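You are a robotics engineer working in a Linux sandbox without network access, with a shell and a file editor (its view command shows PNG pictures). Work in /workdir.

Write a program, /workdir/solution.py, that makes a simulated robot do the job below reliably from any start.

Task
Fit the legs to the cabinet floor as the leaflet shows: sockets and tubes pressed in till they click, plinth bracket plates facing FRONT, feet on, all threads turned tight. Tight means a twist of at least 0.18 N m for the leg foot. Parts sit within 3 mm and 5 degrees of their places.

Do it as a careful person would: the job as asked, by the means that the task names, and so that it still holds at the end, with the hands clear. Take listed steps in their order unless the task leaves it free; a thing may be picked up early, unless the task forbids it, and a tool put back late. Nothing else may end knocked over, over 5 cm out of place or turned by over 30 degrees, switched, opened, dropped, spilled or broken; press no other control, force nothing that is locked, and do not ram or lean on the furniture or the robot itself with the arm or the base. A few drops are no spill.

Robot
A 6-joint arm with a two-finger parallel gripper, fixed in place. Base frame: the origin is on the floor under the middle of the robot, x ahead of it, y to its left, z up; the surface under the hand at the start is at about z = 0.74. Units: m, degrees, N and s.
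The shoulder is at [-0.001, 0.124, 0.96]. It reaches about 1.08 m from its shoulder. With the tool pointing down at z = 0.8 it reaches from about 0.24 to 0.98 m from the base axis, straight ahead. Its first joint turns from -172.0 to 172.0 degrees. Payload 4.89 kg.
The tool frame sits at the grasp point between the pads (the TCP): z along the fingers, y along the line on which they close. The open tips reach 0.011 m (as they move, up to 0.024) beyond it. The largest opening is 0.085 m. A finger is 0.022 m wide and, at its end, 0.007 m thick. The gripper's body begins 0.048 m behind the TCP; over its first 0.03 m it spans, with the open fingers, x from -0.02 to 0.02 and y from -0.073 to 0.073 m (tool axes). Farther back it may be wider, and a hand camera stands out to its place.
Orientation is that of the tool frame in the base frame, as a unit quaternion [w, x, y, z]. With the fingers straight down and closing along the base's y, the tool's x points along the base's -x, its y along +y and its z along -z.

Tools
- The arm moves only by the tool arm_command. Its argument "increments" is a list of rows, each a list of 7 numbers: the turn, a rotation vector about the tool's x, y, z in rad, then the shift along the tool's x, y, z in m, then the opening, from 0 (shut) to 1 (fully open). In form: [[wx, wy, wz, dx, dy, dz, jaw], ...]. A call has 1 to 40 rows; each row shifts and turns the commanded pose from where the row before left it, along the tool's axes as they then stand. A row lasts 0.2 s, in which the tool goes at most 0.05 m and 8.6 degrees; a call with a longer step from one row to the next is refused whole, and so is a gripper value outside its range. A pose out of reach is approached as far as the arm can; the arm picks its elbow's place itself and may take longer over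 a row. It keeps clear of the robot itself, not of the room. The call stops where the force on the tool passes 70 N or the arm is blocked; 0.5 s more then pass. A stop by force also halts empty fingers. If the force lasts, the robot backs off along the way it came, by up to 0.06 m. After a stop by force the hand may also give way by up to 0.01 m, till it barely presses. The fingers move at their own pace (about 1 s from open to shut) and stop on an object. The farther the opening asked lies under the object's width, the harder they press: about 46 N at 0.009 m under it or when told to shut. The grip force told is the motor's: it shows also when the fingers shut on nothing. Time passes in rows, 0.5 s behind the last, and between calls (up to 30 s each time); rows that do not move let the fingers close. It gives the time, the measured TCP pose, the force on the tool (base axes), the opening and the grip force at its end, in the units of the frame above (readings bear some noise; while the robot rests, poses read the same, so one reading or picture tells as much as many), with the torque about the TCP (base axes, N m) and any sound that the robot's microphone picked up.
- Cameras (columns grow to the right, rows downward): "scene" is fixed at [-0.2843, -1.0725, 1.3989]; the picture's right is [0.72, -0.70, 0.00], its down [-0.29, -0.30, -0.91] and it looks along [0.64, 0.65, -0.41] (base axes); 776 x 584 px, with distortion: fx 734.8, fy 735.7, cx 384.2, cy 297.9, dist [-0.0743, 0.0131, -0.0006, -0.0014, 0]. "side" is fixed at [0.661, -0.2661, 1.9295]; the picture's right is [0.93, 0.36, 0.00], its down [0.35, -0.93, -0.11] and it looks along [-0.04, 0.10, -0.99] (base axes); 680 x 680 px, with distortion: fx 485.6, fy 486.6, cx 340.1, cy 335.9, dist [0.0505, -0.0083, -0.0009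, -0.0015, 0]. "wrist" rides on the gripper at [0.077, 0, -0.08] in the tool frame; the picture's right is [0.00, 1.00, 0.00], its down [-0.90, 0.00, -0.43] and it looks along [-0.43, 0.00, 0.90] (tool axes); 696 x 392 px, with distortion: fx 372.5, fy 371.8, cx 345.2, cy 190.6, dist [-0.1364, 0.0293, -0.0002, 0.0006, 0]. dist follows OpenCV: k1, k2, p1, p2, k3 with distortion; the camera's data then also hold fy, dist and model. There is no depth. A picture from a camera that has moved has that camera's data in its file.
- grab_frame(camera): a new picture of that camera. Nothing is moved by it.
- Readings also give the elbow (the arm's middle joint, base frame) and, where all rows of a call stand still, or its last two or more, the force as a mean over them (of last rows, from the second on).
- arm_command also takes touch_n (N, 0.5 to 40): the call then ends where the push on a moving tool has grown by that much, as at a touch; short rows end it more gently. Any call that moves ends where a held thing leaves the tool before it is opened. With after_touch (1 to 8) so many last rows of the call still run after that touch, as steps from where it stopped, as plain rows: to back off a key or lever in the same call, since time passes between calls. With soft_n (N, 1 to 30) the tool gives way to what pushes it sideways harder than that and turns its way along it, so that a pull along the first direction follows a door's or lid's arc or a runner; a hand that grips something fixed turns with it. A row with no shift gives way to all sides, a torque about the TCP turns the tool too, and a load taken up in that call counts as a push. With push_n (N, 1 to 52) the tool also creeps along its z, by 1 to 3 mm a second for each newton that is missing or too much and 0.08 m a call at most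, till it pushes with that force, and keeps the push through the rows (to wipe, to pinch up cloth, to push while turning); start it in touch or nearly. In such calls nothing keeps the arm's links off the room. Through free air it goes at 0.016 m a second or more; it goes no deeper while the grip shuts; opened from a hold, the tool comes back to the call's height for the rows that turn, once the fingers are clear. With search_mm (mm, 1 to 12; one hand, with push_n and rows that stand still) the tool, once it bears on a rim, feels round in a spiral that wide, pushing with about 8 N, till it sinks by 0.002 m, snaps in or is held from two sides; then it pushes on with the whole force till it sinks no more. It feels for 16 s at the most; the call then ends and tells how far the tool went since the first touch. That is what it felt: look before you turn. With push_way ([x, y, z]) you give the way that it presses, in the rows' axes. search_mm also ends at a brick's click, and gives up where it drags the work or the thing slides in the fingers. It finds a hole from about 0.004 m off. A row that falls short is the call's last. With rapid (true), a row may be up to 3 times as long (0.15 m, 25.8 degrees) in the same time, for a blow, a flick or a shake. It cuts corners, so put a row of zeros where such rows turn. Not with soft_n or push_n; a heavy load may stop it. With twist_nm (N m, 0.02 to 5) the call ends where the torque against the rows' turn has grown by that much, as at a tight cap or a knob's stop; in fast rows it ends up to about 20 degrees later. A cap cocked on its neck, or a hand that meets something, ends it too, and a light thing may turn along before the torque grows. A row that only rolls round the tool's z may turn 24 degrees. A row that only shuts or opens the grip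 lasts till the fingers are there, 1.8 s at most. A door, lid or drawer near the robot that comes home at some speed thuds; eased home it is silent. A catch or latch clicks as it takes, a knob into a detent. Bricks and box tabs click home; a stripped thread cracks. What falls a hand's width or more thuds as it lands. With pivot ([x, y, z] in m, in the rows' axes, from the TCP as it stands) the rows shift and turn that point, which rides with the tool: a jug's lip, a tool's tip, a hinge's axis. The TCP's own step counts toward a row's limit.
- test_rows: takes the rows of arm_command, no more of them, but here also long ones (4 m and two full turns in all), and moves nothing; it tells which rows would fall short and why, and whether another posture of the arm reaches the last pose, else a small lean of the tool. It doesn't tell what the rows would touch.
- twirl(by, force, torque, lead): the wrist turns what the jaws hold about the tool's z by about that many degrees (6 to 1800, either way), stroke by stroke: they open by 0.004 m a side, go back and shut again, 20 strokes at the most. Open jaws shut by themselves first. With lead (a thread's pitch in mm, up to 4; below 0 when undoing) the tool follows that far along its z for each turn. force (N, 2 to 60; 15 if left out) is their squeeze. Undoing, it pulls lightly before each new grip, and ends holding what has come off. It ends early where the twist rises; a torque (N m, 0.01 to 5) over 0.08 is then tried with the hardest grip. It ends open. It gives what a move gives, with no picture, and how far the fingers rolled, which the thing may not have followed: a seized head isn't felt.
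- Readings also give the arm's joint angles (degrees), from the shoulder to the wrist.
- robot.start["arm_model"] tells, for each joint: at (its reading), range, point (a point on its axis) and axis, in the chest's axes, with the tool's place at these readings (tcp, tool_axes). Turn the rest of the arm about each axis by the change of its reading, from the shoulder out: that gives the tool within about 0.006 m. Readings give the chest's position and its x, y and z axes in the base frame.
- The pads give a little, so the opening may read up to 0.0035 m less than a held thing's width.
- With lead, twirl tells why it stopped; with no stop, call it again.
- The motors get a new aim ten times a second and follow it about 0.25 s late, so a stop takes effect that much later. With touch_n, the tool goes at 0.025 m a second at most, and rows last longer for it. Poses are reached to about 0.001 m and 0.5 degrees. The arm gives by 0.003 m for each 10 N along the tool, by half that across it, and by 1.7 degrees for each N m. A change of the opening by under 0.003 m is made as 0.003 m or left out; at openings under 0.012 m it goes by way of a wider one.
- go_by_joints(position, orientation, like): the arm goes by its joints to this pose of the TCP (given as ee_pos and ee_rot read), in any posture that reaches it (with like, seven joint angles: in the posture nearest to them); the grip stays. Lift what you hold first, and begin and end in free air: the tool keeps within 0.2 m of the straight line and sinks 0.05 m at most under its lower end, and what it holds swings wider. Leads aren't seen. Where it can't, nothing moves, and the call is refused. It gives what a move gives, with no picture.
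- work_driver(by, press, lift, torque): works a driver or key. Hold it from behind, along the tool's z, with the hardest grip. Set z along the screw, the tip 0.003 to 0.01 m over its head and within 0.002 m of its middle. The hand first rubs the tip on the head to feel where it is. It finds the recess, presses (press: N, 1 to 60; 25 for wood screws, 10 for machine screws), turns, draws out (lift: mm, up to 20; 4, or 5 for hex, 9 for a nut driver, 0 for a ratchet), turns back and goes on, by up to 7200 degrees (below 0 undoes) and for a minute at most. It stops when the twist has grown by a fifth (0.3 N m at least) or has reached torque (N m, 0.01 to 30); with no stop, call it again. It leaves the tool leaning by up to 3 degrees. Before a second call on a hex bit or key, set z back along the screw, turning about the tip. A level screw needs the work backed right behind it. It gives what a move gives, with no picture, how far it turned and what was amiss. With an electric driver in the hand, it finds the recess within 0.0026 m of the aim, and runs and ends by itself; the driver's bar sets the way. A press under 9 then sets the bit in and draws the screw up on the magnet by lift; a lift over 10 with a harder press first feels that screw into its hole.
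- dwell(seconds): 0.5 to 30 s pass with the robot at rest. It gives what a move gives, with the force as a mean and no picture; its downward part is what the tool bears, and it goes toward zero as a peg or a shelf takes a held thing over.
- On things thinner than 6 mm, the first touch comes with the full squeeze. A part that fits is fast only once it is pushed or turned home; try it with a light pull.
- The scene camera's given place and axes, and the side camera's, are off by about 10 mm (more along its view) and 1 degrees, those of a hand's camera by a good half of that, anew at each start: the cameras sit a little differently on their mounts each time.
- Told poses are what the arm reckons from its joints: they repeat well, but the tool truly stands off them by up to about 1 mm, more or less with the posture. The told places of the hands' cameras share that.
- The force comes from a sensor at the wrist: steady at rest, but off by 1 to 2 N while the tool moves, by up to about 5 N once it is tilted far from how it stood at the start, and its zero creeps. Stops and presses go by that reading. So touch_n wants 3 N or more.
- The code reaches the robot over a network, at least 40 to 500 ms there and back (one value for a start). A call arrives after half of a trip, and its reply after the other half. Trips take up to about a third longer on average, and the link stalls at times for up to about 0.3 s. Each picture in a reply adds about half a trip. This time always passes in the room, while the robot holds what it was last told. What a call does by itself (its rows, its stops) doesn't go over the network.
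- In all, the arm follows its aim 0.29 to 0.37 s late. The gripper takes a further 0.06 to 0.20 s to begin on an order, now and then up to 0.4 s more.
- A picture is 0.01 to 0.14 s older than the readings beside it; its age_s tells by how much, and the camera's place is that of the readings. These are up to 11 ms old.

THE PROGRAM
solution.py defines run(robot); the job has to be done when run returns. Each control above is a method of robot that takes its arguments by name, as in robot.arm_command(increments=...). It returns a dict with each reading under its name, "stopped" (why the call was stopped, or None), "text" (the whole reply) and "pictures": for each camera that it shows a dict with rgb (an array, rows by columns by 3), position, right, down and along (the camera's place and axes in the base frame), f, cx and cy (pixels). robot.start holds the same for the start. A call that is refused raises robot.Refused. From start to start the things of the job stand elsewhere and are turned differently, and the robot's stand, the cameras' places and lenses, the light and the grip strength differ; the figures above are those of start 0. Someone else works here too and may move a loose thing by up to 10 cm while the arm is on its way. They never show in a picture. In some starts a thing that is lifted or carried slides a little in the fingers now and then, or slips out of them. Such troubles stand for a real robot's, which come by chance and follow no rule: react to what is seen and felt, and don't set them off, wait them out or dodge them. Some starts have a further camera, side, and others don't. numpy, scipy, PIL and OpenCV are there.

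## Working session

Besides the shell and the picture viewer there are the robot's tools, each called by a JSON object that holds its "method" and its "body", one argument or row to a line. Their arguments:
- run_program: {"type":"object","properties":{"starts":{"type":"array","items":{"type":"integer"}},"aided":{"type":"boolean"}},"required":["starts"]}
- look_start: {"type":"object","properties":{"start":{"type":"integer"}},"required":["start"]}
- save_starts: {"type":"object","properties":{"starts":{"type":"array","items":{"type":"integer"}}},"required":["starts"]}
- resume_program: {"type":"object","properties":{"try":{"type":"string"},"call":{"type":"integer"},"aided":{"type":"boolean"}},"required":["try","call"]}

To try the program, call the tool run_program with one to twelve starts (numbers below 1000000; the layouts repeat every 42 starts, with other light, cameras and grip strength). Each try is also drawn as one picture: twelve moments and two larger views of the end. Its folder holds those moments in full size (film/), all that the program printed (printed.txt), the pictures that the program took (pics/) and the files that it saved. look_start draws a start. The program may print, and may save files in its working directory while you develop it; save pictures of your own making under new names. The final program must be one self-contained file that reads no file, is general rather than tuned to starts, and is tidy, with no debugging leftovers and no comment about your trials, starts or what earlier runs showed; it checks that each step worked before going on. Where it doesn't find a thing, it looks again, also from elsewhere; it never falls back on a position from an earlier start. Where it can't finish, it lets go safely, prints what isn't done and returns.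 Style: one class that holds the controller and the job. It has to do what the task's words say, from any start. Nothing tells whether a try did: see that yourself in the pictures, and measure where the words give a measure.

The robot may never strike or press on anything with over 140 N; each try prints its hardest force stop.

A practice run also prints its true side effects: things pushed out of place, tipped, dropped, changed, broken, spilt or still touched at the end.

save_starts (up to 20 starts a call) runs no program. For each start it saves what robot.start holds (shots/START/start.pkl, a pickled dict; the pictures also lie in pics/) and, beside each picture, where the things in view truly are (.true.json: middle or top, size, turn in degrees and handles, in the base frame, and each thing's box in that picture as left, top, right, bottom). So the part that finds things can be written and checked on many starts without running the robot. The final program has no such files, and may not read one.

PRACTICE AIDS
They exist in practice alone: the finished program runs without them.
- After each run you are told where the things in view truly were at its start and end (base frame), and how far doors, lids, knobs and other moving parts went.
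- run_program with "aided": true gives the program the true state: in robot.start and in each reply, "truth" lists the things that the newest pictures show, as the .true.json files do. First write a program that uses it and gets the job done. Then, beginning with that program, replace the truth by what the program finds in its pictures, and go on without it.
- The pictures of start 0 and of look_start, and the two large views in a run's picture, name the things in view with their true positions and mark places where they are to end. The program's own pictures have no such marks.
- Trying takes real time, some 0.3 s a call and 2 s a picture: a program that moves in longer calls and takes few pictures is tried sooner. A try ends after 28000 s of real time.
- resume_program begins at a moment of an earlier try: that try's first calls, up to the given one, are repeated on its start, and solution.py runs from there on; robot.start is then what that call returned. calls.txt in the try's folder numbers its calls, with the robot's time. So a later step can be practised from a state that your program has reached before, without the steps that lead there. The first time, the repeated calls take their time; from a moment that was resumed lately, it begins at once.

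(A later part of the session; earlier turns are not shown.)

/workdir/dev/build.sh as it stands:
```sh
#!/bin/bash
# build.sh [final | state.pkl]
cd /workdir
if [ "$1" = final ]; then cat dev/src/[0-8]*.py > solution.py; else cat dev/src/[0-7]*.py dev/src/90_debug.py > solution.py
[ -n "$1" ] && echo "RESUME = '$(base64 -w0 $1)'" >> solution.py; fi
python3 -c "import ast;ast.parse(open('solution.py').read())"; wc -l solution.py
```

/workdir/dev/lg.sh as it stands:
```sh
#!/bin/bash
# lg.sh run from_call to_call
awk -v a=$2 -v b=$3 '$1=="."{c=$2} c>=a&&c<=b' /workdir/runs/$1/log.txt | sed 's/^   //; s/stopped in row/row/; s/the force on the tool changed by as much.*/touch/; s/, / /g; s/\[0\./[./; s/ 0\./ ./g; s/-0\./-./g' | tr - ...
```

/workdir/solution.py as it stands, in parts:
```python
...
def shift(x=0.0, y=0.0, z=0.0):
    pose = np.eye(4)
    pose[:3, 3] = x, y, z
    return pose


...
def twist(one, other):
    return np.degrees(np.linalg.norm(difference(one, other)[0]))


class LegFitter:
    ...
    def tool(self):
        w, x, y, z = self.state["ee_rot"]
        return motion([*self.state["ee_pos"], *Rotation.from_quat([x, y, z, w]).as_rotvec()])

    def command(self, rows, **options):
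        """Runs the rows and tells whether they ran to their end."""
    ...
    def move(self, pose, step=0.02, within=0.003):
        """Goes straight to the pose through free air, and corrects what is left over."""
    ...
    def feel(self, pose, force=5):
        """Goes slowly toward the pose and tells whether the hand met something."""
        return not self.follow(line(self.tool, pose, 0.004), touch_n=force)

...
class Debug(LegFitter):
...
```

```bash
cd /workdir && dev/lg.sh 009_start1 40 100 160; cat runs/011_start1/log.txt | cut -c1-170 | head -40
```

```text
. 40 t127 2  [.7549 .0339 .8256] F [0.3 .0 .5] M [-.01 .03 -.01] o .042 46.5   
. 41 t130 11 {touch_n: 5} [.7559 .0342 .7959] F [0.6 .1 2.3] M [-.03 .08 .0] o .042 47.1  row 11: touch
. 42 t147 2 {push_n: 9 search_mm: 4 push_way: [-.02 -.0 1.0]} [.7548 .0345 .7912] F [-3.1 -1.5 8.8] M [-.04 .13 .0] o .042 47.0   
. 43 t149 1  [.7547 .0345 .7912] F [0.0 -.1 1.1] M [0.02 .0 .0] o .0527 .1   
. 44 t152 6  [.756 .036 .8382] F [-.2 -.1 .4] M [0.02 -.03 -.02] o .0527 .0   
. 45 t153 2  [.7562 .0345 .8413] F [0.3 -.1 -.1] M [0.02 .06 -.02] o .0527 .1   
. 46 t156 6  [.7539 .0341 .8467] F [0.2 -.3 .5] M [0.06 .03 -.01] o .0527 .0   
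floor [.1 -.0] .24 1.0 ERR [-1.0 -.5 .0] tilt 0/0 yaw .1
inspect socket 0 .99 [.3 .1 4.4] lean .7 yaw -3.2 shows .94 ERR [0.2 -1.3 -.1] tilt 1/1
. 48 t158 3  [.7537 .033 .8329] F [0.2 -.5 1.1] M [0.07 .02 .0] o .0527 .1   
. 49 t160 1  [.7537 .033 .833] F [-.1 -.7 1.2] M [0.1 -.02 -.01] o .03 .0   
. 50 t161 2  [.7536 .0329 .8259] F [-.4 -.1 1.3] M [0.03 -.05 .01] o .03 .0   
. 51 t163 2  [.7542 .0338 .8258] F [-.1 -.5 .8] M [0.08 -.01 .01] o .03 .0   
. 52 t164 2  [.7537 .0345 .8262] F [0.4 -.5 1.3] M [0.08 .07 .0] o .03 .2   
. 53 t166 6 {touch_n: 4} [.7543 .0334 .8133] F [-.1 -.6 2.1] M [-.02 .01 .01] o .03 .1  row 5: touch
top (socket 0) 4.5 [(sock .77 -93.0 1)]
. 54 t170 10 {push_n: 52} [.754 .0336 .808] F [-12.3 1.9 52.2] M [-.05 .59 -.01] o .0295 11.6 snap  
. 55 t171 3  [.7541 .0334 .8242] F [0.3 .1 1.0] M [-.01 .05 -.02] o .0305 .0  row 3: the held thing left the tool; the commanded pose is  
. 56 t173 3  [.7541 .0334 .8479] F [0.8 -.2 .5] M [0.04 .12 -.03] o .0305 .0   
===== rear right socket call 56
plan socket 1s lean 0 cost .0 tilt 0/0 free 9.0 w44 o62
. 57 t178 15  [.5593 .1726 .8707] F [0.4 -.3 1.3] M [0.05 .07 .0] o .0305 .0   
. 58 t180 1  [.5594 .1727 .8709] F [0.7 -.3 1.5] M [0.05 .11 .0] o .0625 .1   
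confirm True [.0 -.0 -.1] 0 shows .96 ERR [-.2 -1.6 .5] tilt 0/0
. 60 t185 19 {touch_n: 6} [.5597 .1727 .795] F [0.2 -.1 1.5] M [0.03 .04 .01] o .0625 .1   
. 61 t188 1  [.5595 .1727 .795] F [0.4 -.3 1.6] M [0.05 .06 .0] o .044 46.9   
. 62 t190 5  [.5593 .1728 .8245] F [0.1 .3 .2] M [-.05 .03 -.01] o .044 47.5   
. 63 t197 28  [.7542 -.2367 .8259] F [-.1 -.4 1.1] M [0.06 -.01 .01] o .044 47.2   
held socket [-.6 -.5 -.8] .8 [.99] like .98 ERR [-.1 -1.1 .6] tilt 1/0
floor [.8 -.1] .28 1.0 ERR [-.2 -.6 .0] tilt 0/0 yaw .1
. 65 t199 2  [.7547 -.2358 .8254] F [0.1 -.1 .8] M [0.01 .0 .0] o .044 47.6   
. 66 t202 10 {touch_n: 5} [.755 -.2358 .793] F [2.5 -1.0 -3.4] M [-.03 -.01 .0] o .044 47.4  row 10: touch
. 67 t205 1  [.755 -.2359 .793] F [0.7 -.2 1.2] M [0.03 .11 .0] o .0555 .1   
. 68 t207 6  [.7548 -.2356 .8456] F [0.2 -.3 .5] M [0.03 .03 -.02] o .0555 .0   
. 69 t210 10  [.7554 -.236 .8462] F [0.1 -.2 1.2] M [0.04 .02 .0] o .0555 .2   
floor [.5 .0] .28 1.0 ERR [-.6 -.5 .0] tilt 0/0 yaw .1
inspect socket 1 1.0 [.5 -.3 5.3] lean .4 yaw -1.8 shows .97 ERR [-.8 -1.6 -.2] tilt 0/1
. 71 t212 3  [.7548 -.2368 .8332] F [0.3 -.5 2.3] M [0.08 .04 .0] o .0555 .1   
. 72 t214 1  [.7548 -.2368 .8332] F [0.2 -.3 2.3] M [0.05 .03 .0] o .0305 .2   
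. 73 t216 2  [.7543 -.236 .8262] F [0.6 -.1 1.4] M [0.01 .1 -.01] o .0305 .0   
. 74 t218 6 {touch_n: 4} [.7549 -.2368 .8141] F [0.0 -.4 1.3] M [0.05 .01 .0] o .0305 .0  row 5: touch
top (socket 1) 5.3 [(sock .771 -89.0 1)]
. 75 t222 10 {push_n: 52} [.7544 -.2382 .7862] F [-3.5 -2.2 17.1] M [0.19 .13 -.01] o .0295 .1 snap  
. 76 t224 4  [.755 -.2363 .819] F [0.4 -.2 1.1] M [0.02 .08 -.02] o .0312 .0   
. 77 t226 2  [.7541 -.2388 .8263] F [0.3 -.1 .1] M [0.01 .05 -.02] o .0312 .1   
===== front left socket call 77
plan socket 0s lean 0 cost .1 tilt 0/0 free 9.0 w44 o62
. 78 t231 19  [.6514 .1741 .8716] F [0.2 -.6 1.2] M [0.09 .03 -.01] o .0312 .1   
. 79 t233 1  [.6515 .174 .8716] F [0.4 -.7 1.3] M [0.1 .05 -.01] o .062 .1   
confirm True [-.2 .2 -.1] 4 shows .96 ERR [-.1 -1.6 .4] tilt 0/0
. 81 t239 20 {touch_n: 6} [.6497 .1745 .7957] F [0.7 -.6 1.1] M [0.09 .11 .01] o .062 .1   
. 82 t242 1  [.6498 .1745 .7959] F [-.2 -.1 4.5] M [0.0 .07 .0] o .0432 46.6   
. 83 t244 5  [.6495 .1744 .8251] F [0.5 -.5 -.1] M [0.06 .07 -.02] o .0432 46.9   
. 84 t249 18  [.5843 .0328 .8263] F [-.1 -.6 1.7] M [0.08 .0 -.01] o .0432 46.6   
held socket [-.2 -.5 .5] .7 [1.0] like .97 ERR [-.5 -1.6 -.2] tilt 1/0
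floor [.6 .2] .66 1.0 ERR [-1.4 -2.3 .0] tilt 0/0 yaw -.5
. 86 t251 2  [.5837 .0338 .8261] F [0.3 -.4 .7] M [0.07 .06 .0] o .0432 46.7   
. 87 t252 2  [.5836 .0337 .8277] F [0.0 -.7 .9] M [0.1 .01 -.01] o .0432 46.5   
. 88 t254 2  [.5827 .0328 .8269] F [0.8 -.4 .8] M [0.07 .12 -.02] o .0432 46.6   
. 89 t257 10 {touch_n: 5} [.5836 .034 .7975] F [0.6 -.1 2.5] M [0.05 .06 -.01] o .0432 46.5  row 10: touch
. 90 t275 2 {push_n: 9 search_mm: 4 push_way: [-.01 .0 1.0]} [.5833 .0332 .7952] F [-7.1 -3.2 10.3] M [-.03 .41 -.02] o .042 41.4   
. 91 t276 3  [.5862 .0334 .8173] F [0.7 -.2 .2] M [0.04 .11 -.01] o .042 41.3   
. 92 t278 2  [.5832 .0333 .8203] F [0.3 -.4 .8] M [0.07 .05 -.01] o .042 41.4   
. 93 t280 2  [.583 .0333 .827] F [1.1 -.2 .5] M [0.02 .16 -.03] o .042 41.5   
held socket [.4 -.1 -.7] 2.3 [1.0] like .97 ERR [-.3 -1.2 .2] tilt 2/3
floor [-.6 .2] 1.13 1.0 ERR [-1.6 -1.3 .0] tilt 0/0 yaw -.1
. 95 t282 2  [.5808 .0333 .8267] F [0.3 -.8 -.1] M [0.12 .06 -.02] o .042 40.9   
. 96 t283 2  [.5811 .0328 .8259] F [0.6 -.4 1.0] M [0.06 .1 -.01] o .042 40.5   
. 97 t285 2  [.5809 .0329 .8258] F [0.5 -.2 1.0] M [0.02 .08 .0] o .042 41.0   
. 98 t288 10 {touch_n: 5} [.581 .0328 .7974] F [0.7 -.1 1.8] M [0.0 .06 -.01] o .042 41.5  row 10: touch
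. 99 t305 2 {push_n: 9 search_mm: 4 push_way: [.03 -.0 1.0]} [0.5796 .0324 .7932] F [-.9 -4.0 9.0] M [-.03 .04 -.01] o .042 41.2   
. 100 t307 1  [.5796 .0324 .7932] F [-.1 -.5 1.1] M [0.08 -.01 .0] o .0527 .1   
   . 1 t425 1  [0.7512, 0.036, 0.9201] F [0.9, -0.1, 0.8] M [0.02, 0.13, -0.01] o 0.0853 0.0   
   . 2 t427 2  [0.7503, 0.0351, 0.9193] F [0.6, -0.3, 0.9] M [0.06, 0.08, -0.01] o 0.0853 0.1   
floor [-0.2, 0.1] 1.38 0.98 ERR [-0.3, -1.4, 0.0] tilt 0/0 yaw 0.2
inspect tube 0 0.9 [-0.3, -0.3, 1.3] lean 0.7 yaw 1.6 shows 0.85 ERR [-0.4, -1.8, -0.2] tilt 1/0
   . 4 t430 6  [0.7508, 0.0351, 0.8386] F [0.8, -0.3, 1.7] M [0.05, 0.11, 0.0] o 0.0853 0.1   
   . 5 t432 11 {'touch_n': 4} [0.751, 0.0354, 0.811] F [0.1, -0.5, 2.1] M [0.05, 0.01, 0.0] o 0.0853 0.0  stopped in row 10: the force on the tool changed by as much as w
   . 6 t434 3  [0.7505, 0.0354, 0.8394] F [0.4, -0.4, 0.2] M [0.05, 0.05, -0.02] o 0.0853 0.1   
   . 7 t436 1  [0.7505, 0.0354, 0.8393] F [0.6, -0.6, 0.5] M [0.09, 0.08, -0.02] o 0.0605 0.0   
   . 8 t439 11 {'touch_n': 4} [0.7504, 0.0356, 0.811] F [0.0, -0.3, 2.5] M [0.04, 0.02, -0.01] o 0.0605 0.1  stopped in row 10: the force on the tool changed by as much a
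   . 9 t440 3  [0.7515, 0.0349, 0.8387] F [0.4, -0.9, 0.7] M [0.13, 0.05, -0.02] o 0.0605 0.0   
   . 10 t442 1  [0.7515, 0.0349, 0.8387] F [0.2, -0.8, 0.6] M [0.11, 0.03, -0.02] o 0.0452 0.1   
   . 11 t445 11 {'touch_n': 4} [0.7515, 0.0353, 0.8134] F [0.4, -0.7, 0.6] M [0.14, 0.06, 0.0] o 0.0465 1.9  stopped in row 9: the force on the tool changed by as much as
   . 12 t447 3  [0.7498, 0.0353, 0.839] F [0.9, -0.2, 0.2] M [0.02, 0.12, -0.03] o 0.046 1.9   
   . 13 t448 1  [0.7498, 0.0353, 0.839] F [0.8, 0.1, 0.4] M [-0.02, 0.1, -0.03] o 0.0455 38.4   
   . 14 t451 11 {'touch_n': 4} [0.7505, 0.0356, 0.8135] F [0.3, 0.2, 2.5] M [0.09, 0.11, 0.0] o 0.0455 38.9  stopped in row 9: the force on the tool changed by as much as
   . 15 t453 1  [0.7505, 0.0356, 0.8135] F [0.4, -0.2, 1.6] M [0.03, 0.06, 0.0] o 0.0605 0.1   
   . 16 t454 5 {'touch_n': 4} [0.7506, 0.0354, 0.8111] F [0.3, 0.0, 1.6] M [0.01, 0.05, 0.0] o 0.0605 0.1  stopped in row 3: the force on the tool changed by as much as w
   . 17 t456 4 {'push_n': 20} [0.7514, 0.0354, 0.811] F [-2.2, 0.7, 19.5] M [0.01, 0.09, -0.01] o 0.0605 0.1   
   . 18 t458 4 {'push_n': 28} [0.7516, 0.0355, 0.8109] F [-2.9, 0.8, 27.8] M [0.0, 0.12, 0.0] o 0.0605 0.0   
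   . 19 t460 4 {'push_n': 36} [0.7514, 0.0357, 0.8096] F [-4.6, 0.4, 34.1] M [0.0, 0.12, 0.0] o 0.0605 0.1 snap  
   . 20 t462 4 {'push_n': 44} [0.7517, 0.0358, 0.8095] F [-5.8, 0.3, 44.1] M [-0.01, 0.18, 0.01] o 0.0605 0.0   
   . 21 t464 4 {'push_n': 52} [0.7514, 0.0358, 0.8094] F [-4.6, 1.2, 52.2] M [-0.03, 0.25, 0.01] o 0.0605 0.0   
   . 22 t466 4 {'push_n': 52} [0.7514, 0.0358, 0.8094] F [-4.4, 1.1, 52.1] M [0.0, 0.28, 0.01] o 0.0605 0.0   
   . 23 t468 4  [0.7482, 0.0357, 0.8246] F [0.2, -1.0, 0.9] M [0.15, 0.03, -0.01] o 0.0605 0.1   
   . 24 t469 3  [0.7517, 0.036, 0.8494] F [-0.1, -0.4, 0.6] M [0.05, -0.02, -0.02] o 0.0605 0.0   
```

View /workdir/start0/pics/000_scene.png

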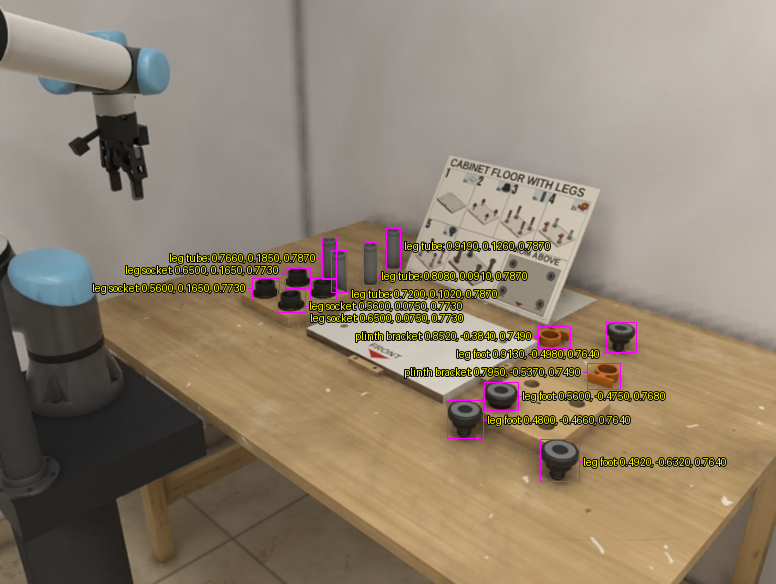

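```bash
cd /workdir && for r in 009_start1 009_start2; do echo $r; dev/lg.sh $r 100 700 150 | grep -B1 -A2 'touch_n: 5' | grep -v '^floor\|^--' | cut -c1-135 | head -52; done
```

```text
009_start1
. 123 t358 2  [.5881 -.2372 .8269] F [0.0 -.1 .6] M [0.0 .01 -.01] o .0415 47.2   
. 124 t361 10 {touch_n: 5} [.589 -.2367 .7951] F [1.7 -.9 -3.8] M [0.05 .0 .0] o .0415 46.8  row 10: touch
. 125 t369 2 {push_n: 9 search_mm: 4 push_way: [-.01 .0 1.0]} [.5871 -.2364 .7936] F [0.3 -.4 1.8] M [0.03 .1 -.01] o .0415 47.1  row 2
. 126 t371 1  [.588 -.2372 .7934] F [0.3 .0 .9] M [0.01 .06 -.01] o .0527 .0   
. 145 t413 2  [.7514 .0364 .8918] F [0.1 -.5 1.1] M [0.08 .01 .01] o .0333 49.2   
. 146 t417 13 {touch_n: 5} [.7526 .0362 .8442] F [0.6 -.1 1.7] M [0.06 .01 .01] o .0333 48.2  row 13: touch
. 147 t419 1  [.7526 .0362 .8443] F [0.5 -.4 1.4] M [0.06 .07 .01] o .044 .1   
. 148 t421 7  [.7533 .0364 .8939] F [0.7 .0 .4] M [0.0 .1 -.01] o .044 .1   
. 168 t465 2  [.7572 -.2343 .8927] F [0.1 -.3 .8] M [0.04 .01 .0] o .0328 48.6   
. 169 t469 13 {touch_n: 5} [.7581 -.2339 .8461] F [0.5 -.4 2.5] M [-.02 .03 .01] o .0328 48.9  row 13: touch
. 170 t471 1  [.758 -.2339 .8462] F [0.2 .1 1.8] M [-.02 .04 .0] o .0435 .0   
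. 171 t473 7  [.7573 -.2335 .8957] F [0.6 -.5 .7] M [0.07 .09 -.03] o .0435 .0   
. 191 t523 2  [.5935 .0285 .8874] F [2.1 .8 2.2] M [-.17 -.14 .18] o .0325 48.9   
. 192 t526 13 {touch_n: 5} [.5943 .0286 .8563] F [2.4 -.5 1.0] M [-.16 -.02 .13] o .0325 48.6  row 11: touch
. 193 t546 2 {push_n: 9 search_mm: 4 push_way: [-.87 .01 .5]} [.5938 .031 .841] F [-6.4 -4.8 8.6] M [-.48 .58 .26] o .0325 47.8   
. 194 t548 1  [.5939 .031 .8411] F [2.1 .7 2.0] M [-.13 -.08 .16] o .0432 .0   
. 218 t617 2  [.5753 -.2288 .9032] F [-3.2 -1.8 -2.1] M [0.04 -.43 .38] o .0325 48.6   
. 219 t620 13 {touch_n: 5} [.5757 -.2277 .8722] F [-3.1 -1.4 -2.0] M [0.03 -.43 .34] o .0325 48.6  row 11: touch
. 220 t639 2 {push_n: 9 search_mm: 4 push_way: [.86 .0 .51]} [0.5762 -.2325 .8552] F [4.6 6.6 4.7] M [0.5 -1.11 .54] o .0325 48.8   
. 221 t641 1  [.5761 -.2324 .8554] F [-3.2 -1.7 -1.9] M [0.04 -.45 .37] o .0432 .1   
. 266 t760 2  [.5824 .0325 .916] F [0.3 -.1 1.4] M [0.04 .02 .01] o .044 47.5   
. 267 t766 26 {touch_n: 5} [.5826 .0319 .8157] F [0.3 -.5 4.7] M [0.06 .06 .0] o .044 47.3   
. 268 t768 1  [.5819 .0323 .8142] F [0.9 -.4 1.8] M [0.07 .13 .0] o .0548 .0   
. 269 t770 6  [.5846 .0326 .8641] F [1.1 -.3 1.5] M [0.05 .15 -.02] o .0548 .1   
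. 310 t893 2  [.5872 -.2378 .9147] F [0.7 -.6 1.7] M [0.11 .09 .0] o .044 47.5   
. 311 t898 26 {touch_n: 5} [.5868 -.2383 .8336] F [1.3 .0 .7] M [0.07 .07 -.02] o .044 47.3  row 23: touch
. 312 t900 1  [.5863 -.239 .8342] F [0.9 -.2 1.4] M [0.05 .12 .0] o .0555 .1   
. 313 t902 6  [.589 -.238 .8839] F [1.0 -.3 1.3] M [0.07 .14 -.02] o .0555 .1   
. 353 t1022 2  [.7527 .0342 .9478] F [0.7 -.1 1.6] M [0.02 .08 -.01] o .0515 47.0   
. 354 t1026 13 {touch_n: 5} [.7532 .0345 .9024] F [0.9 -.6 3.5] M [0.0 .12 .0] o .0515 47.0  row 13: touch
. 355 t1028 1  [.7532 .0345 .9024] F [1.2 -.6 2.8] M [0.08 .14 .0] o .0628 .0   
. 356 t1030 6  [.7555 .0335 .9525] F [0.8 .0 1.6] M [0.0 .11 -.02] o .0628 .1   
. 419 t1234 2  [.759 -.2374 .9478] F [0.8 -.4 1.3] M [0.03 .12 .01] o .0535 46.8   
. 420 t1238 13 {touch_n: 5} [.7592 -.2366 .9024] F [-.1 .0 1.5] M [-.08 -.07 .02] o .0535 47.8  row 13: touch
. 421 t1239 1  [.7594 -.2366 .903] F [0.3 -.1 1.5] M [0.01 .04 .0] o .0648 .1   
. 422 t1242 7  [.7604 -.239 .9526] F [0.6 -.1 1.2] M [0.01 .08 -.01] o .0648 .1   
. 488 t1447 2  [.5824 .0303 .9467] F [0.1 .0 1.4] M [0.0 .02 .0] o .0535 46.9   
. 489 t1451 13 {touch_n: 5} [.5826 .029 .9012] F [0.8 .6 .0] M [-.04 -.01 -.03] o .0535 47.3  row 13: touch
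. 490 t1452 1  [.5826 .0288 .9022] F [0.7 .2 1.8] M [-.05 .08 .01] o .0648 .1   
. 491 t1455 7  [.5837 .0267 .9518] F [0.9 -.1 .8] M [0.02 .13 .0] o .0648 .0   
. 636 t1897 2  [.5941 -.2431 .9441] F [1.4 .2 .7] M [-.12 .03 .14] o .054 48.1   
. 637 t1901 13 {touch_n: 5} [.5933 -.2426 .9055] F [1.6 .1 2.8] M [-.18 -.09 .11] o .054 47.5  row 13: touch
. 638 t1916 2 {push_n: 9 search_mm: 4 push_way: [-.8 -.01 .6]} [.5963 -.241 .897] F [2.1 -.8 2.9] M [-.23 -.08 .16] o .054 48.0  row 2:
. 639 t1918 1  [.5962 -.2409 .897] F [1.4 .4 1.9] M [-.19 -.06 .15] o .0653 .2   
009_start2
. 112 t242 2  [.5838 -.3329 .8255] F [1.1 .2 .2] M [-.04 .14 .0] o .0423 40.9   
. 113 t244 11 {touch_n: 5} [.5841 -.3334 .792] F [1.5 -.6 -7.5] M [-.07 .12 .0] o .0423 41.2  row 11: touch
. 114 t246 1  [.5842 -.3334 .7921] F [0.9 .5 .4] M [-.07 .14 .0] o .0532 .1   
. 115 t248 6  [.5842 -.3336 .8443] F [0.5 1.7 -.7] M [-.25 .08 -.04] o .0532 .0   
. 137 t285 2  [.7542 -.063 .8934] F [0.5 .9 -.1] M [-.13 .08 -.01] o .0328 42.5   
. 138 t288 13 {touch_n: 5} [.7539 -.063 .8461] F [1.2 .1 .8] M [-.01 .06 -.02] o .0328 43.0  row 13: touch
. 139 t290 1  [.7539 -.063 .8461] F [0.9 .1 .4] M [0.01 .13 -.02] o .0436 .0   
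. 140 t292 6  [.7546 -.0629 .896] F [0.4 .6 -.4] M [-.08 .07 -.01] o .0436 .0   
. 162 t328 2  [.7541 -.3326 .8927] F [0.5 .5 -.1] M [-.05 .08 -.02] o .0332 42.7   
. 163 t332 13 {touch_n: 5} [.7538 -.3332 .8456] F [1.2 .9 .7] M [-.09 .13 -.02] o .0332 42.9  row 13: touch
. 164 t333 1  [.7538 -.3332 .8456] F [1.0 1.3 .5] M [-.18 .16 -.02] o .044 .1   
. 165 t335 7  [.7545 -.3339 .8948] F [0.8 .4 -.3] M [-.04 .13 -.01] o .044 .0   
. 187 t380 2  [.5704 -.0559 .8901] F [-1.2 .4 -2.8] M [-.16 -.37 -.02] o .034 42.8   
. 188 t382 13 {touch_n: 5} [.5708 -.0563 .8586] F [-.8 .1 -2.9] M [-.16 -.36 -.01] o .034 42.5  row 10: touch
. 189 t401 2 {push_n: 9 search_mm: 4 push_way: [.79 .01 .61]} [0.5679 -.0558 .8426] F [0.6 3.4 5.1] M [0.06 -.39 .03] o .034 42.9   
. 190 t403 1  [.5679 -.0557 .8431] F [-.5 .4 -2.2] M [-.16 -.32 -.07] o .0448 .1   
. 212 t449 2  [.5799 -.3448 .8895] F [-3.4 1.1 -.8] M [-.06 -.26 -.47] o .0324 42.0   
. 213 t452 13 {touch_n: 5} [.5799 -.3447 .8421] F [-3.4 1.4 1.2] M [-.08 -.26 -.49] o .0324 43.3  row 13: touch
. 214 t453 1  [.5799 -.3447 .8421] F [-3.6 1.2 .1] M [-.11 -.25 -.49] o .0432 .0   
. 215 t455 6  [.5646 -.3857 .8666] F [-3.0 1.0 -.3] M [-.03 -.22 -.42] o .0432 .0   
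```

```bash
cd /workdir && ls runs/009_start1/*.pkl | tr '\n' ' ' | sed 's/runs.009_start1.//g'; cat > tmp/exp.py <<'E'
def go(s):
    def show(t): l=s.state; print(t,'t%.0f'%l['clock'],l['ee_pos'],l['wrist_force'],l['moment'],l['opening'],l.get('heard',''),(l['stopped'] or '')[:60],'%.1f'%twist(T0,s.tool))
    s.jaw=0; T0=s.tool; show('0'); way=(-s.tool[2,:3]).tolist()
    for name,opt in (('push',dict(push_n=14)),('soft',dict(push_n=14,soft_n=2))):
      for off in ((0,0),(.002,0),(0,-.002)):
        s.move(shift(*off,.015)@T0); s.feel(shift(*off,-.02)@T0); show('touch %s'%(off,))
        try:
            s.command(np.zeros((8,6)),push_way=way,**opt); show(name)
        except Exception as e: print(e)
        s.move(shift(z=T0[2,3]+.015-s.tool[2,3])@s.tool)
Debug.run=go
E
dev/build.sh runs/009_start1/s0180_step.pkl; cat tmp/exp.py >> solution.py
```

```text
s0000_step.pkl s0031_step.pkl s0056_step.pkl s0077_step.pkl s0111_step.pkl s0135_step.pkl s0159_step.pkl s0180_step.pkl s0205_step.pkl s0232_step.pkl s0274_step.pkl s0342_step.pkl s0408_step.pkl s0476_step.pkl s0545_step.pkl s0659_noplan.pkl s0665_noplan.pkl s0673_noplan.pkl s0679_noplan.pkl s0686_noplan.pkl s0693_noplan.pkl s0699_noplan.pkl s0706_noplan.pkl s0712_noplan.pkl s0718_noplan.pkl s0736_noplan.pkl s0742_noplan.pkl s0749_noplan.pkl s0755_noplan.pkl s0762_noplan.pkl s0768_noplan.pkl s0775_noplan.pkl s0782_noplan.pkl s0788_noplan.pkl s0794_noplan.pkl s0812_noplan.pkl s0818_noplan.pkl s0825_noplan.pkl s0831_noplan.pkl s0838_noplan.pkl s0844_noplan.pkl s0850_noplan.pkl s0857_noplan.pkl s0863_noplan.pkl s0869_noplan.pkl s0887_noplan.pkl s0893_noplan.pkl s0900_noplan.pkl s0906_noplan.pkl s0913_noplan.pkl s0920_noplan.pkl s0926_noplan.pkl s0933_noplan.pkl s0939_noplan.pkl s0945_noplan.pkl s0945_step.pkl 1375 solution.py
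```

{"method": "resume_program", "body": {
  "try": "009_start1",
  "call": 192,
  "aided": true
}}

```text
start 1: the program ran to its end; ended at 581 s after 25 calls; force stops 0; side effects: lg tube2 is still touched; picture: runs/012_start1/film.png
truly, at the start (base frame, m): plinth bracket middle [0.75, -0.365, 0.749], turned 10.0 degrees; plinth bracket middle [0.746, -0.466, 0.749], turned -155.0 degrees; leg socket middle [0.56, 0.265, 0.773], turned -90.0 degrees; leg tube middle [0.715, 0.21, 0.787], turned -101.0 degrees; leg foot middle [0.692, -0.565, 0.764], turned 173.0 degrees; leg socket middle [0.65, 0.265, 0.773], turned -90.0 degrees; leg tube middle [0.687, 0.335, 0.757], turned 1.0 degrees; leg foot middle [0.867, -0.373, 0.764], turned 17.0 degrees; leg socket middle [0.56, 0.175, 0.773], turned -90.0 degrees; leg tube middle [0.839, 0.184, 0.757], turned -178.0 degrees; leg foot middle [0.478, -0.341, 0.759], turned 93.0 degrees; leg socket middle [0.65, 0.175, 0.773], turned -90.0 degrees; leg tube middle [0.825, 0.254, 0.787], turned -110.0 degrees; leg foot middle [0.556, -0.525, 0.764], turned 69.0 degrees
truly, at the end (base frame, m): plinth bracket middle [0.75, -0.365, 0.749], turned 10.0 degrees; plinth bracket middle [0.746, -0.466, 0.749], turned -155.0 degrees; leg socket middle [0.751, 0.037, 0.765], turned -91.0 degrees; leg tube middle [0.751, 0.037, 0.811], turned -101.0 degrees; leg foot middle [0.692, -0.565, 0.764], turned 173.0 degrees; leg socket middle [0.588, -0.237, 0.765], turned -92.0 degrees; leg tube middle [0.687, 0.335, 0.757], turned 1.0 degrees; leg foot middle [0.867, -0.373, 0.764], turned 17.0 degrees; leg socket middle [0.758, -0.233, 0.765], turned -87.0 degrees; leg tube middle [0.582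, 0.033, 0.841], turned -20.0 degrees; leg foot middle [0.478, -0.341, 0.759], turned 93.0 degrees; leg socket middle [0.581, 0.033, 0.766], turned -101.0 degrees; leg tube middle [0.758, -0.233, 0.811], turned -113.0 degrees; leg foot middle [0.556, -0.525, 0.764], turned 69.0 degrees; cabinet floor middle [0.664, -0.1, 0.749], turned -89.0 degrees; leaflet middle [0.933, -0.094, 0.873], turned -91.0 degrees
0 t526 [0.5944, 0.0286, 0.856] [2.4, -0.5, 1.0] [-0.16, -0.02, 0.13] 0.0325  stopped in row 11: the force on the tool changed by as much  0.0
touch (0, 0) t530 [0.5941, 0.0281, 0.8413] [2.4, -0.2, 3.8] [-0.17, -0.1, 0.14] 0.0325  stopped in row 10: the force on the tool changed by as much  0.0
push t533 [0.5945, 0.0279, 0.8411] [2.1, 0.2, 12.4] [-0.11, -0.01, 0.12] 0.0325   0.3
touch (0.002, 0) t539 [0.5953, 0.0281, 0.8414] [1.3, 0.8, 3.0] [-0.17, -0.08, 0.2] 0.0325  stopped in row 9: the force on the tool changed by as much a 0.2
push t542 [0.5956, 0.0277, 0.8411] [0.8, 1.0, 12.2] [-0.13, 0.0, 0.19] 0.0325   0.4
touch (0, -0.002) t548 [0.5949, 0.0273, 0.8414] [2.9, 1.5, 4.6] [-0.1, -0.24, 0.14] 0.0325  stopped in row 9: the force on the tool changed by as much a 0.2
push t551 [0.5954, 0.0271, 0.8411] [2.0, 2.1, 15.4] [-0.04, -0.09, 0.16] 0.0325   0.5
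touch (0, 0) t557 [0.5951, 0.0283, 0.8414] [2.4, 0.2, 4.3] [-0.19, -0.1, 0.19] 0.0325  stopped in row 9: the force on the tool changed by as much a 0.2
soft t560 [0.5954, 0.0281, 0.8411] [2.1, 0.5, 15.1] [-0.13, -0.02, 0.18] 0.0325   0.2
touch (0.002, 0) t566 [0.5962, 0.0286, 0.8416] [1.0, 0.6, 4.2] [-0.2, -0.07, 0.21] 0.0325  stopped in row 9: the force on the tool changed by as much a 0.1
soft t568 [0.5964, 0.0284, 0.8412] [0.7, 0.8, 14.6] [-0.1, 0.06, 0.19] 0.0325   0.3
touch (0, -0.002) t575 [0.5951, 0.0275, 0.8415] [2.4, 0.8, 4.4] [-0.13, -0.21, 0.14] 0.0325  stopped in row 9: the force on the tool changed by as much a 0.3
soft t577 [0.5951, 0.0279, 0.8412] [2.8, -0.1, 12.7] [-0.19, -0.21, 0.16] 0.0325   0.2
real 65 s, clock 580, calls 25
```

```bash
cd /workdir && sed -n 30,34p runs/009_start1/calls.txt | cut -c1-300; ls runs/009_start1 | grep -v '^d0\|^s0'; grep twist_nm runs/009_start1/log.txt | cut -c1-260 | head -4; grep -n -A12 'front right bracket' runs/009_start1/log.txt | tail -0;  grep -v '^   \.' runs/009_start1/log.txt | sed -n 91,100p | cut -c1-170; dev/lg.sh 009_start1 318 340 140 | head -24
```

```text
30 86.5 s arm_command
31 86.9 s grab_frame
32 102.9 s arm_command
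33 108.7 s arm_command
34 109.1 s grab_frame
calls.txt
film
film.png
log.txt
pics
printed.txt
solution.py
   . 367 t1070 40 {'twist_nm': 0.08, 'push_n': 10} [0.7512, 0.035, 0.8969] F [-3.3, 1.7, 10.6] M [0.02, 0.1, 0.04] o 0.0535 48.1   
   . 380 t1115 40 {'twist_nm': 0.08, 'push_n': 10} [0.7515, 0.0358, 0.8929] F [-1.5, 0.3, 10.5] M [0.19, 0.33, 0.04] o 0.0532 48.0   
   . 393 t1163 40 {'twist_nm': 0.08, 'push_n': 10} [0.7517, 0.0351, 0.8874] F [-1.2, 1.0, 10.1] M [0.11, 0.21, 0.04] o 0.0527 47.4   
   . 406 t1201 40 {'twist_nm': 0.08, 'push_n': 10} [0.7516, 0.0354, 0.8866] F [0.5, 0.0, 2.5] M [0.05, 0.06, -0.12] o 0.0515 47.5  stopped in row 14: the torque grew by the amount asked; the commanded  
held bracket [-0.4, -0.7, -1.5] 3.6 [0.97] like 0.72 ERR [-0.2, -1.5, 0.4] tilt 4/0 yaw 0.0
floor [0.1, -0.5] 1.26 0.98 ERR [-0.9, -1.0, 0.0] tilt 0/0 yaw 0.1
inspect bracket 3 0.93 [0.2, 0.5, 0.2] lean 1.4 yaw 7.4 shows 0.78 ERR [-0.6, -0.8, -0.5] tilt 1/0 yaw 0.5
inspect bracket 3 0.88 [0.1, -0.4, -0.2] lean 1.5 yaw -1.5 shows 0.79 ERR [-0.7, -0.9, -0.8] tilt 1/0 yaw -0.4
inspect bracket 3 0.92 [0.1, -0.0, 0.2] lean 1.1 yaw 1.6 shows 0.79 ERR [-0.7, -0.8, -0.4] tilt 1/0 yaw 0.7
===== rear left foot call 342
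plan foot 1s lean 0 cost 0.0 tilt 0/0 free 9.0 w52 o69
confirm True [-0.2, -0.3, 0.1] 5 shows 0.92 ERR [-1.7, -1.1, 0.1] tilt 0/0
held foot [0.2, -0.4, -0.3] 3.3 [0.88] like 0.89 ERR [-1.2, -1.3, 0.1] tilt 4/1
floor [0.3, -0.2] 1.32 0.91 ERR [-0.8, -0.7, 0.0] tilt 0/0 yaw 0.1
. 319 t920 24  [.6432 -.2292 .8649] F [2.0 -.1 3.6] M [0.07 -.08 .0] o .0853 .1   
. 320 t922 1  [.6433 -.2292 .865] F [1.8 .2 3.7] M [0.04 -.13 .03] o .0625 .1   
. 321 t927 19 {touch_n: 6} [.5952 -.2371 .8068] F [2.7 .6 3.2] M [0.0 .02 .03] o .0625 .0   
. 322 t930 1  [.5956 -.2364 .8072] F [2.5 1.4 3.5] M [0.01 -.02 .03] o .044 48.0   
. 323 t934 16  [.5954 -.2376 .8073] F [2.0 1.4 3.9] M [0.02 -.07 .03] o .044 47.9   
. 324 t936 1  [.5955 -.2382 .8069] F [1.8 .7 2.6] M [-.05 -.02 .06] o .0555 .0   
. 325 t938 7  [.6271 -.2368 .8449] F [1.6 .2 2.6] M [0.01 -.06 .01] o .0555 .1   
. 326 t944 25  [.5512 -.2082 .9245] F [1.0 -.5 1.1] M [0.1 .15 -.02] o .0555 .0   
. 327 t946 1  [.5512 -.2082 .9244] F [0.9 -.5 1.1] M [0.1 .13 -.02] o .0853 .1   
. 329 t951 15  [.5503 -.2637 .9245] F [0.2 -.2 1.5] M [0.02 .07 .0] o .0853 .1   
inspect bracket 3 .88 [.1 -.4 -.2] lean 1.5 yaw -1.5 shows .79 ERR [-.7 -.9 -.8] tilt 1/0 yaw -.4
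. 331 t959 25  [.6436 -.2386 .8646] F [2.5 .1 3.9] M [0.0 -.09 .03] o .0853 .1   
. 332 t961 1  [.6436 -.2387 .8647] F [2.6 .4 3.7] M [-.03 -.06 .05] o .0625 .0   
. 333 t966 19 {touch_n: 6} [.5958 -.2385 .8085] F [2.9 .1 3.3] M [0.02 .02 .02] o .0625 .0   
. 334 t968 1  [.5959 -.2385 .8087] F [2.5 .3 6.1] M [0.02 .05 .02] o .044 48.0   
. 335 t972 16  [.596 -.238 .8086] F [1.8 .8 6.6] M [0.02 .01 .02] o .044 47.8   
. 336 t974 1  [.5962 -.2381 .8078] F [2.2 .1 3.3] M [0.02 -.05 .02] o .0555 .0   
. 337 t976 6  [.6276 -.2369 .8459] F [1.6 .3 2.7] M [-.01 -.06 .02] o .0555 .1   
. 338 t983 25  [.5511 -.2088 .9243] F [0.4 -.8 1.3] M [0.15 .06 -.01] o .0555 .0   
. 339 t984 1  [.5511 -.2088 .9243] F [0.1 -1.0 1.2] M [0.17 .02 .0] o .0853 .1   
```

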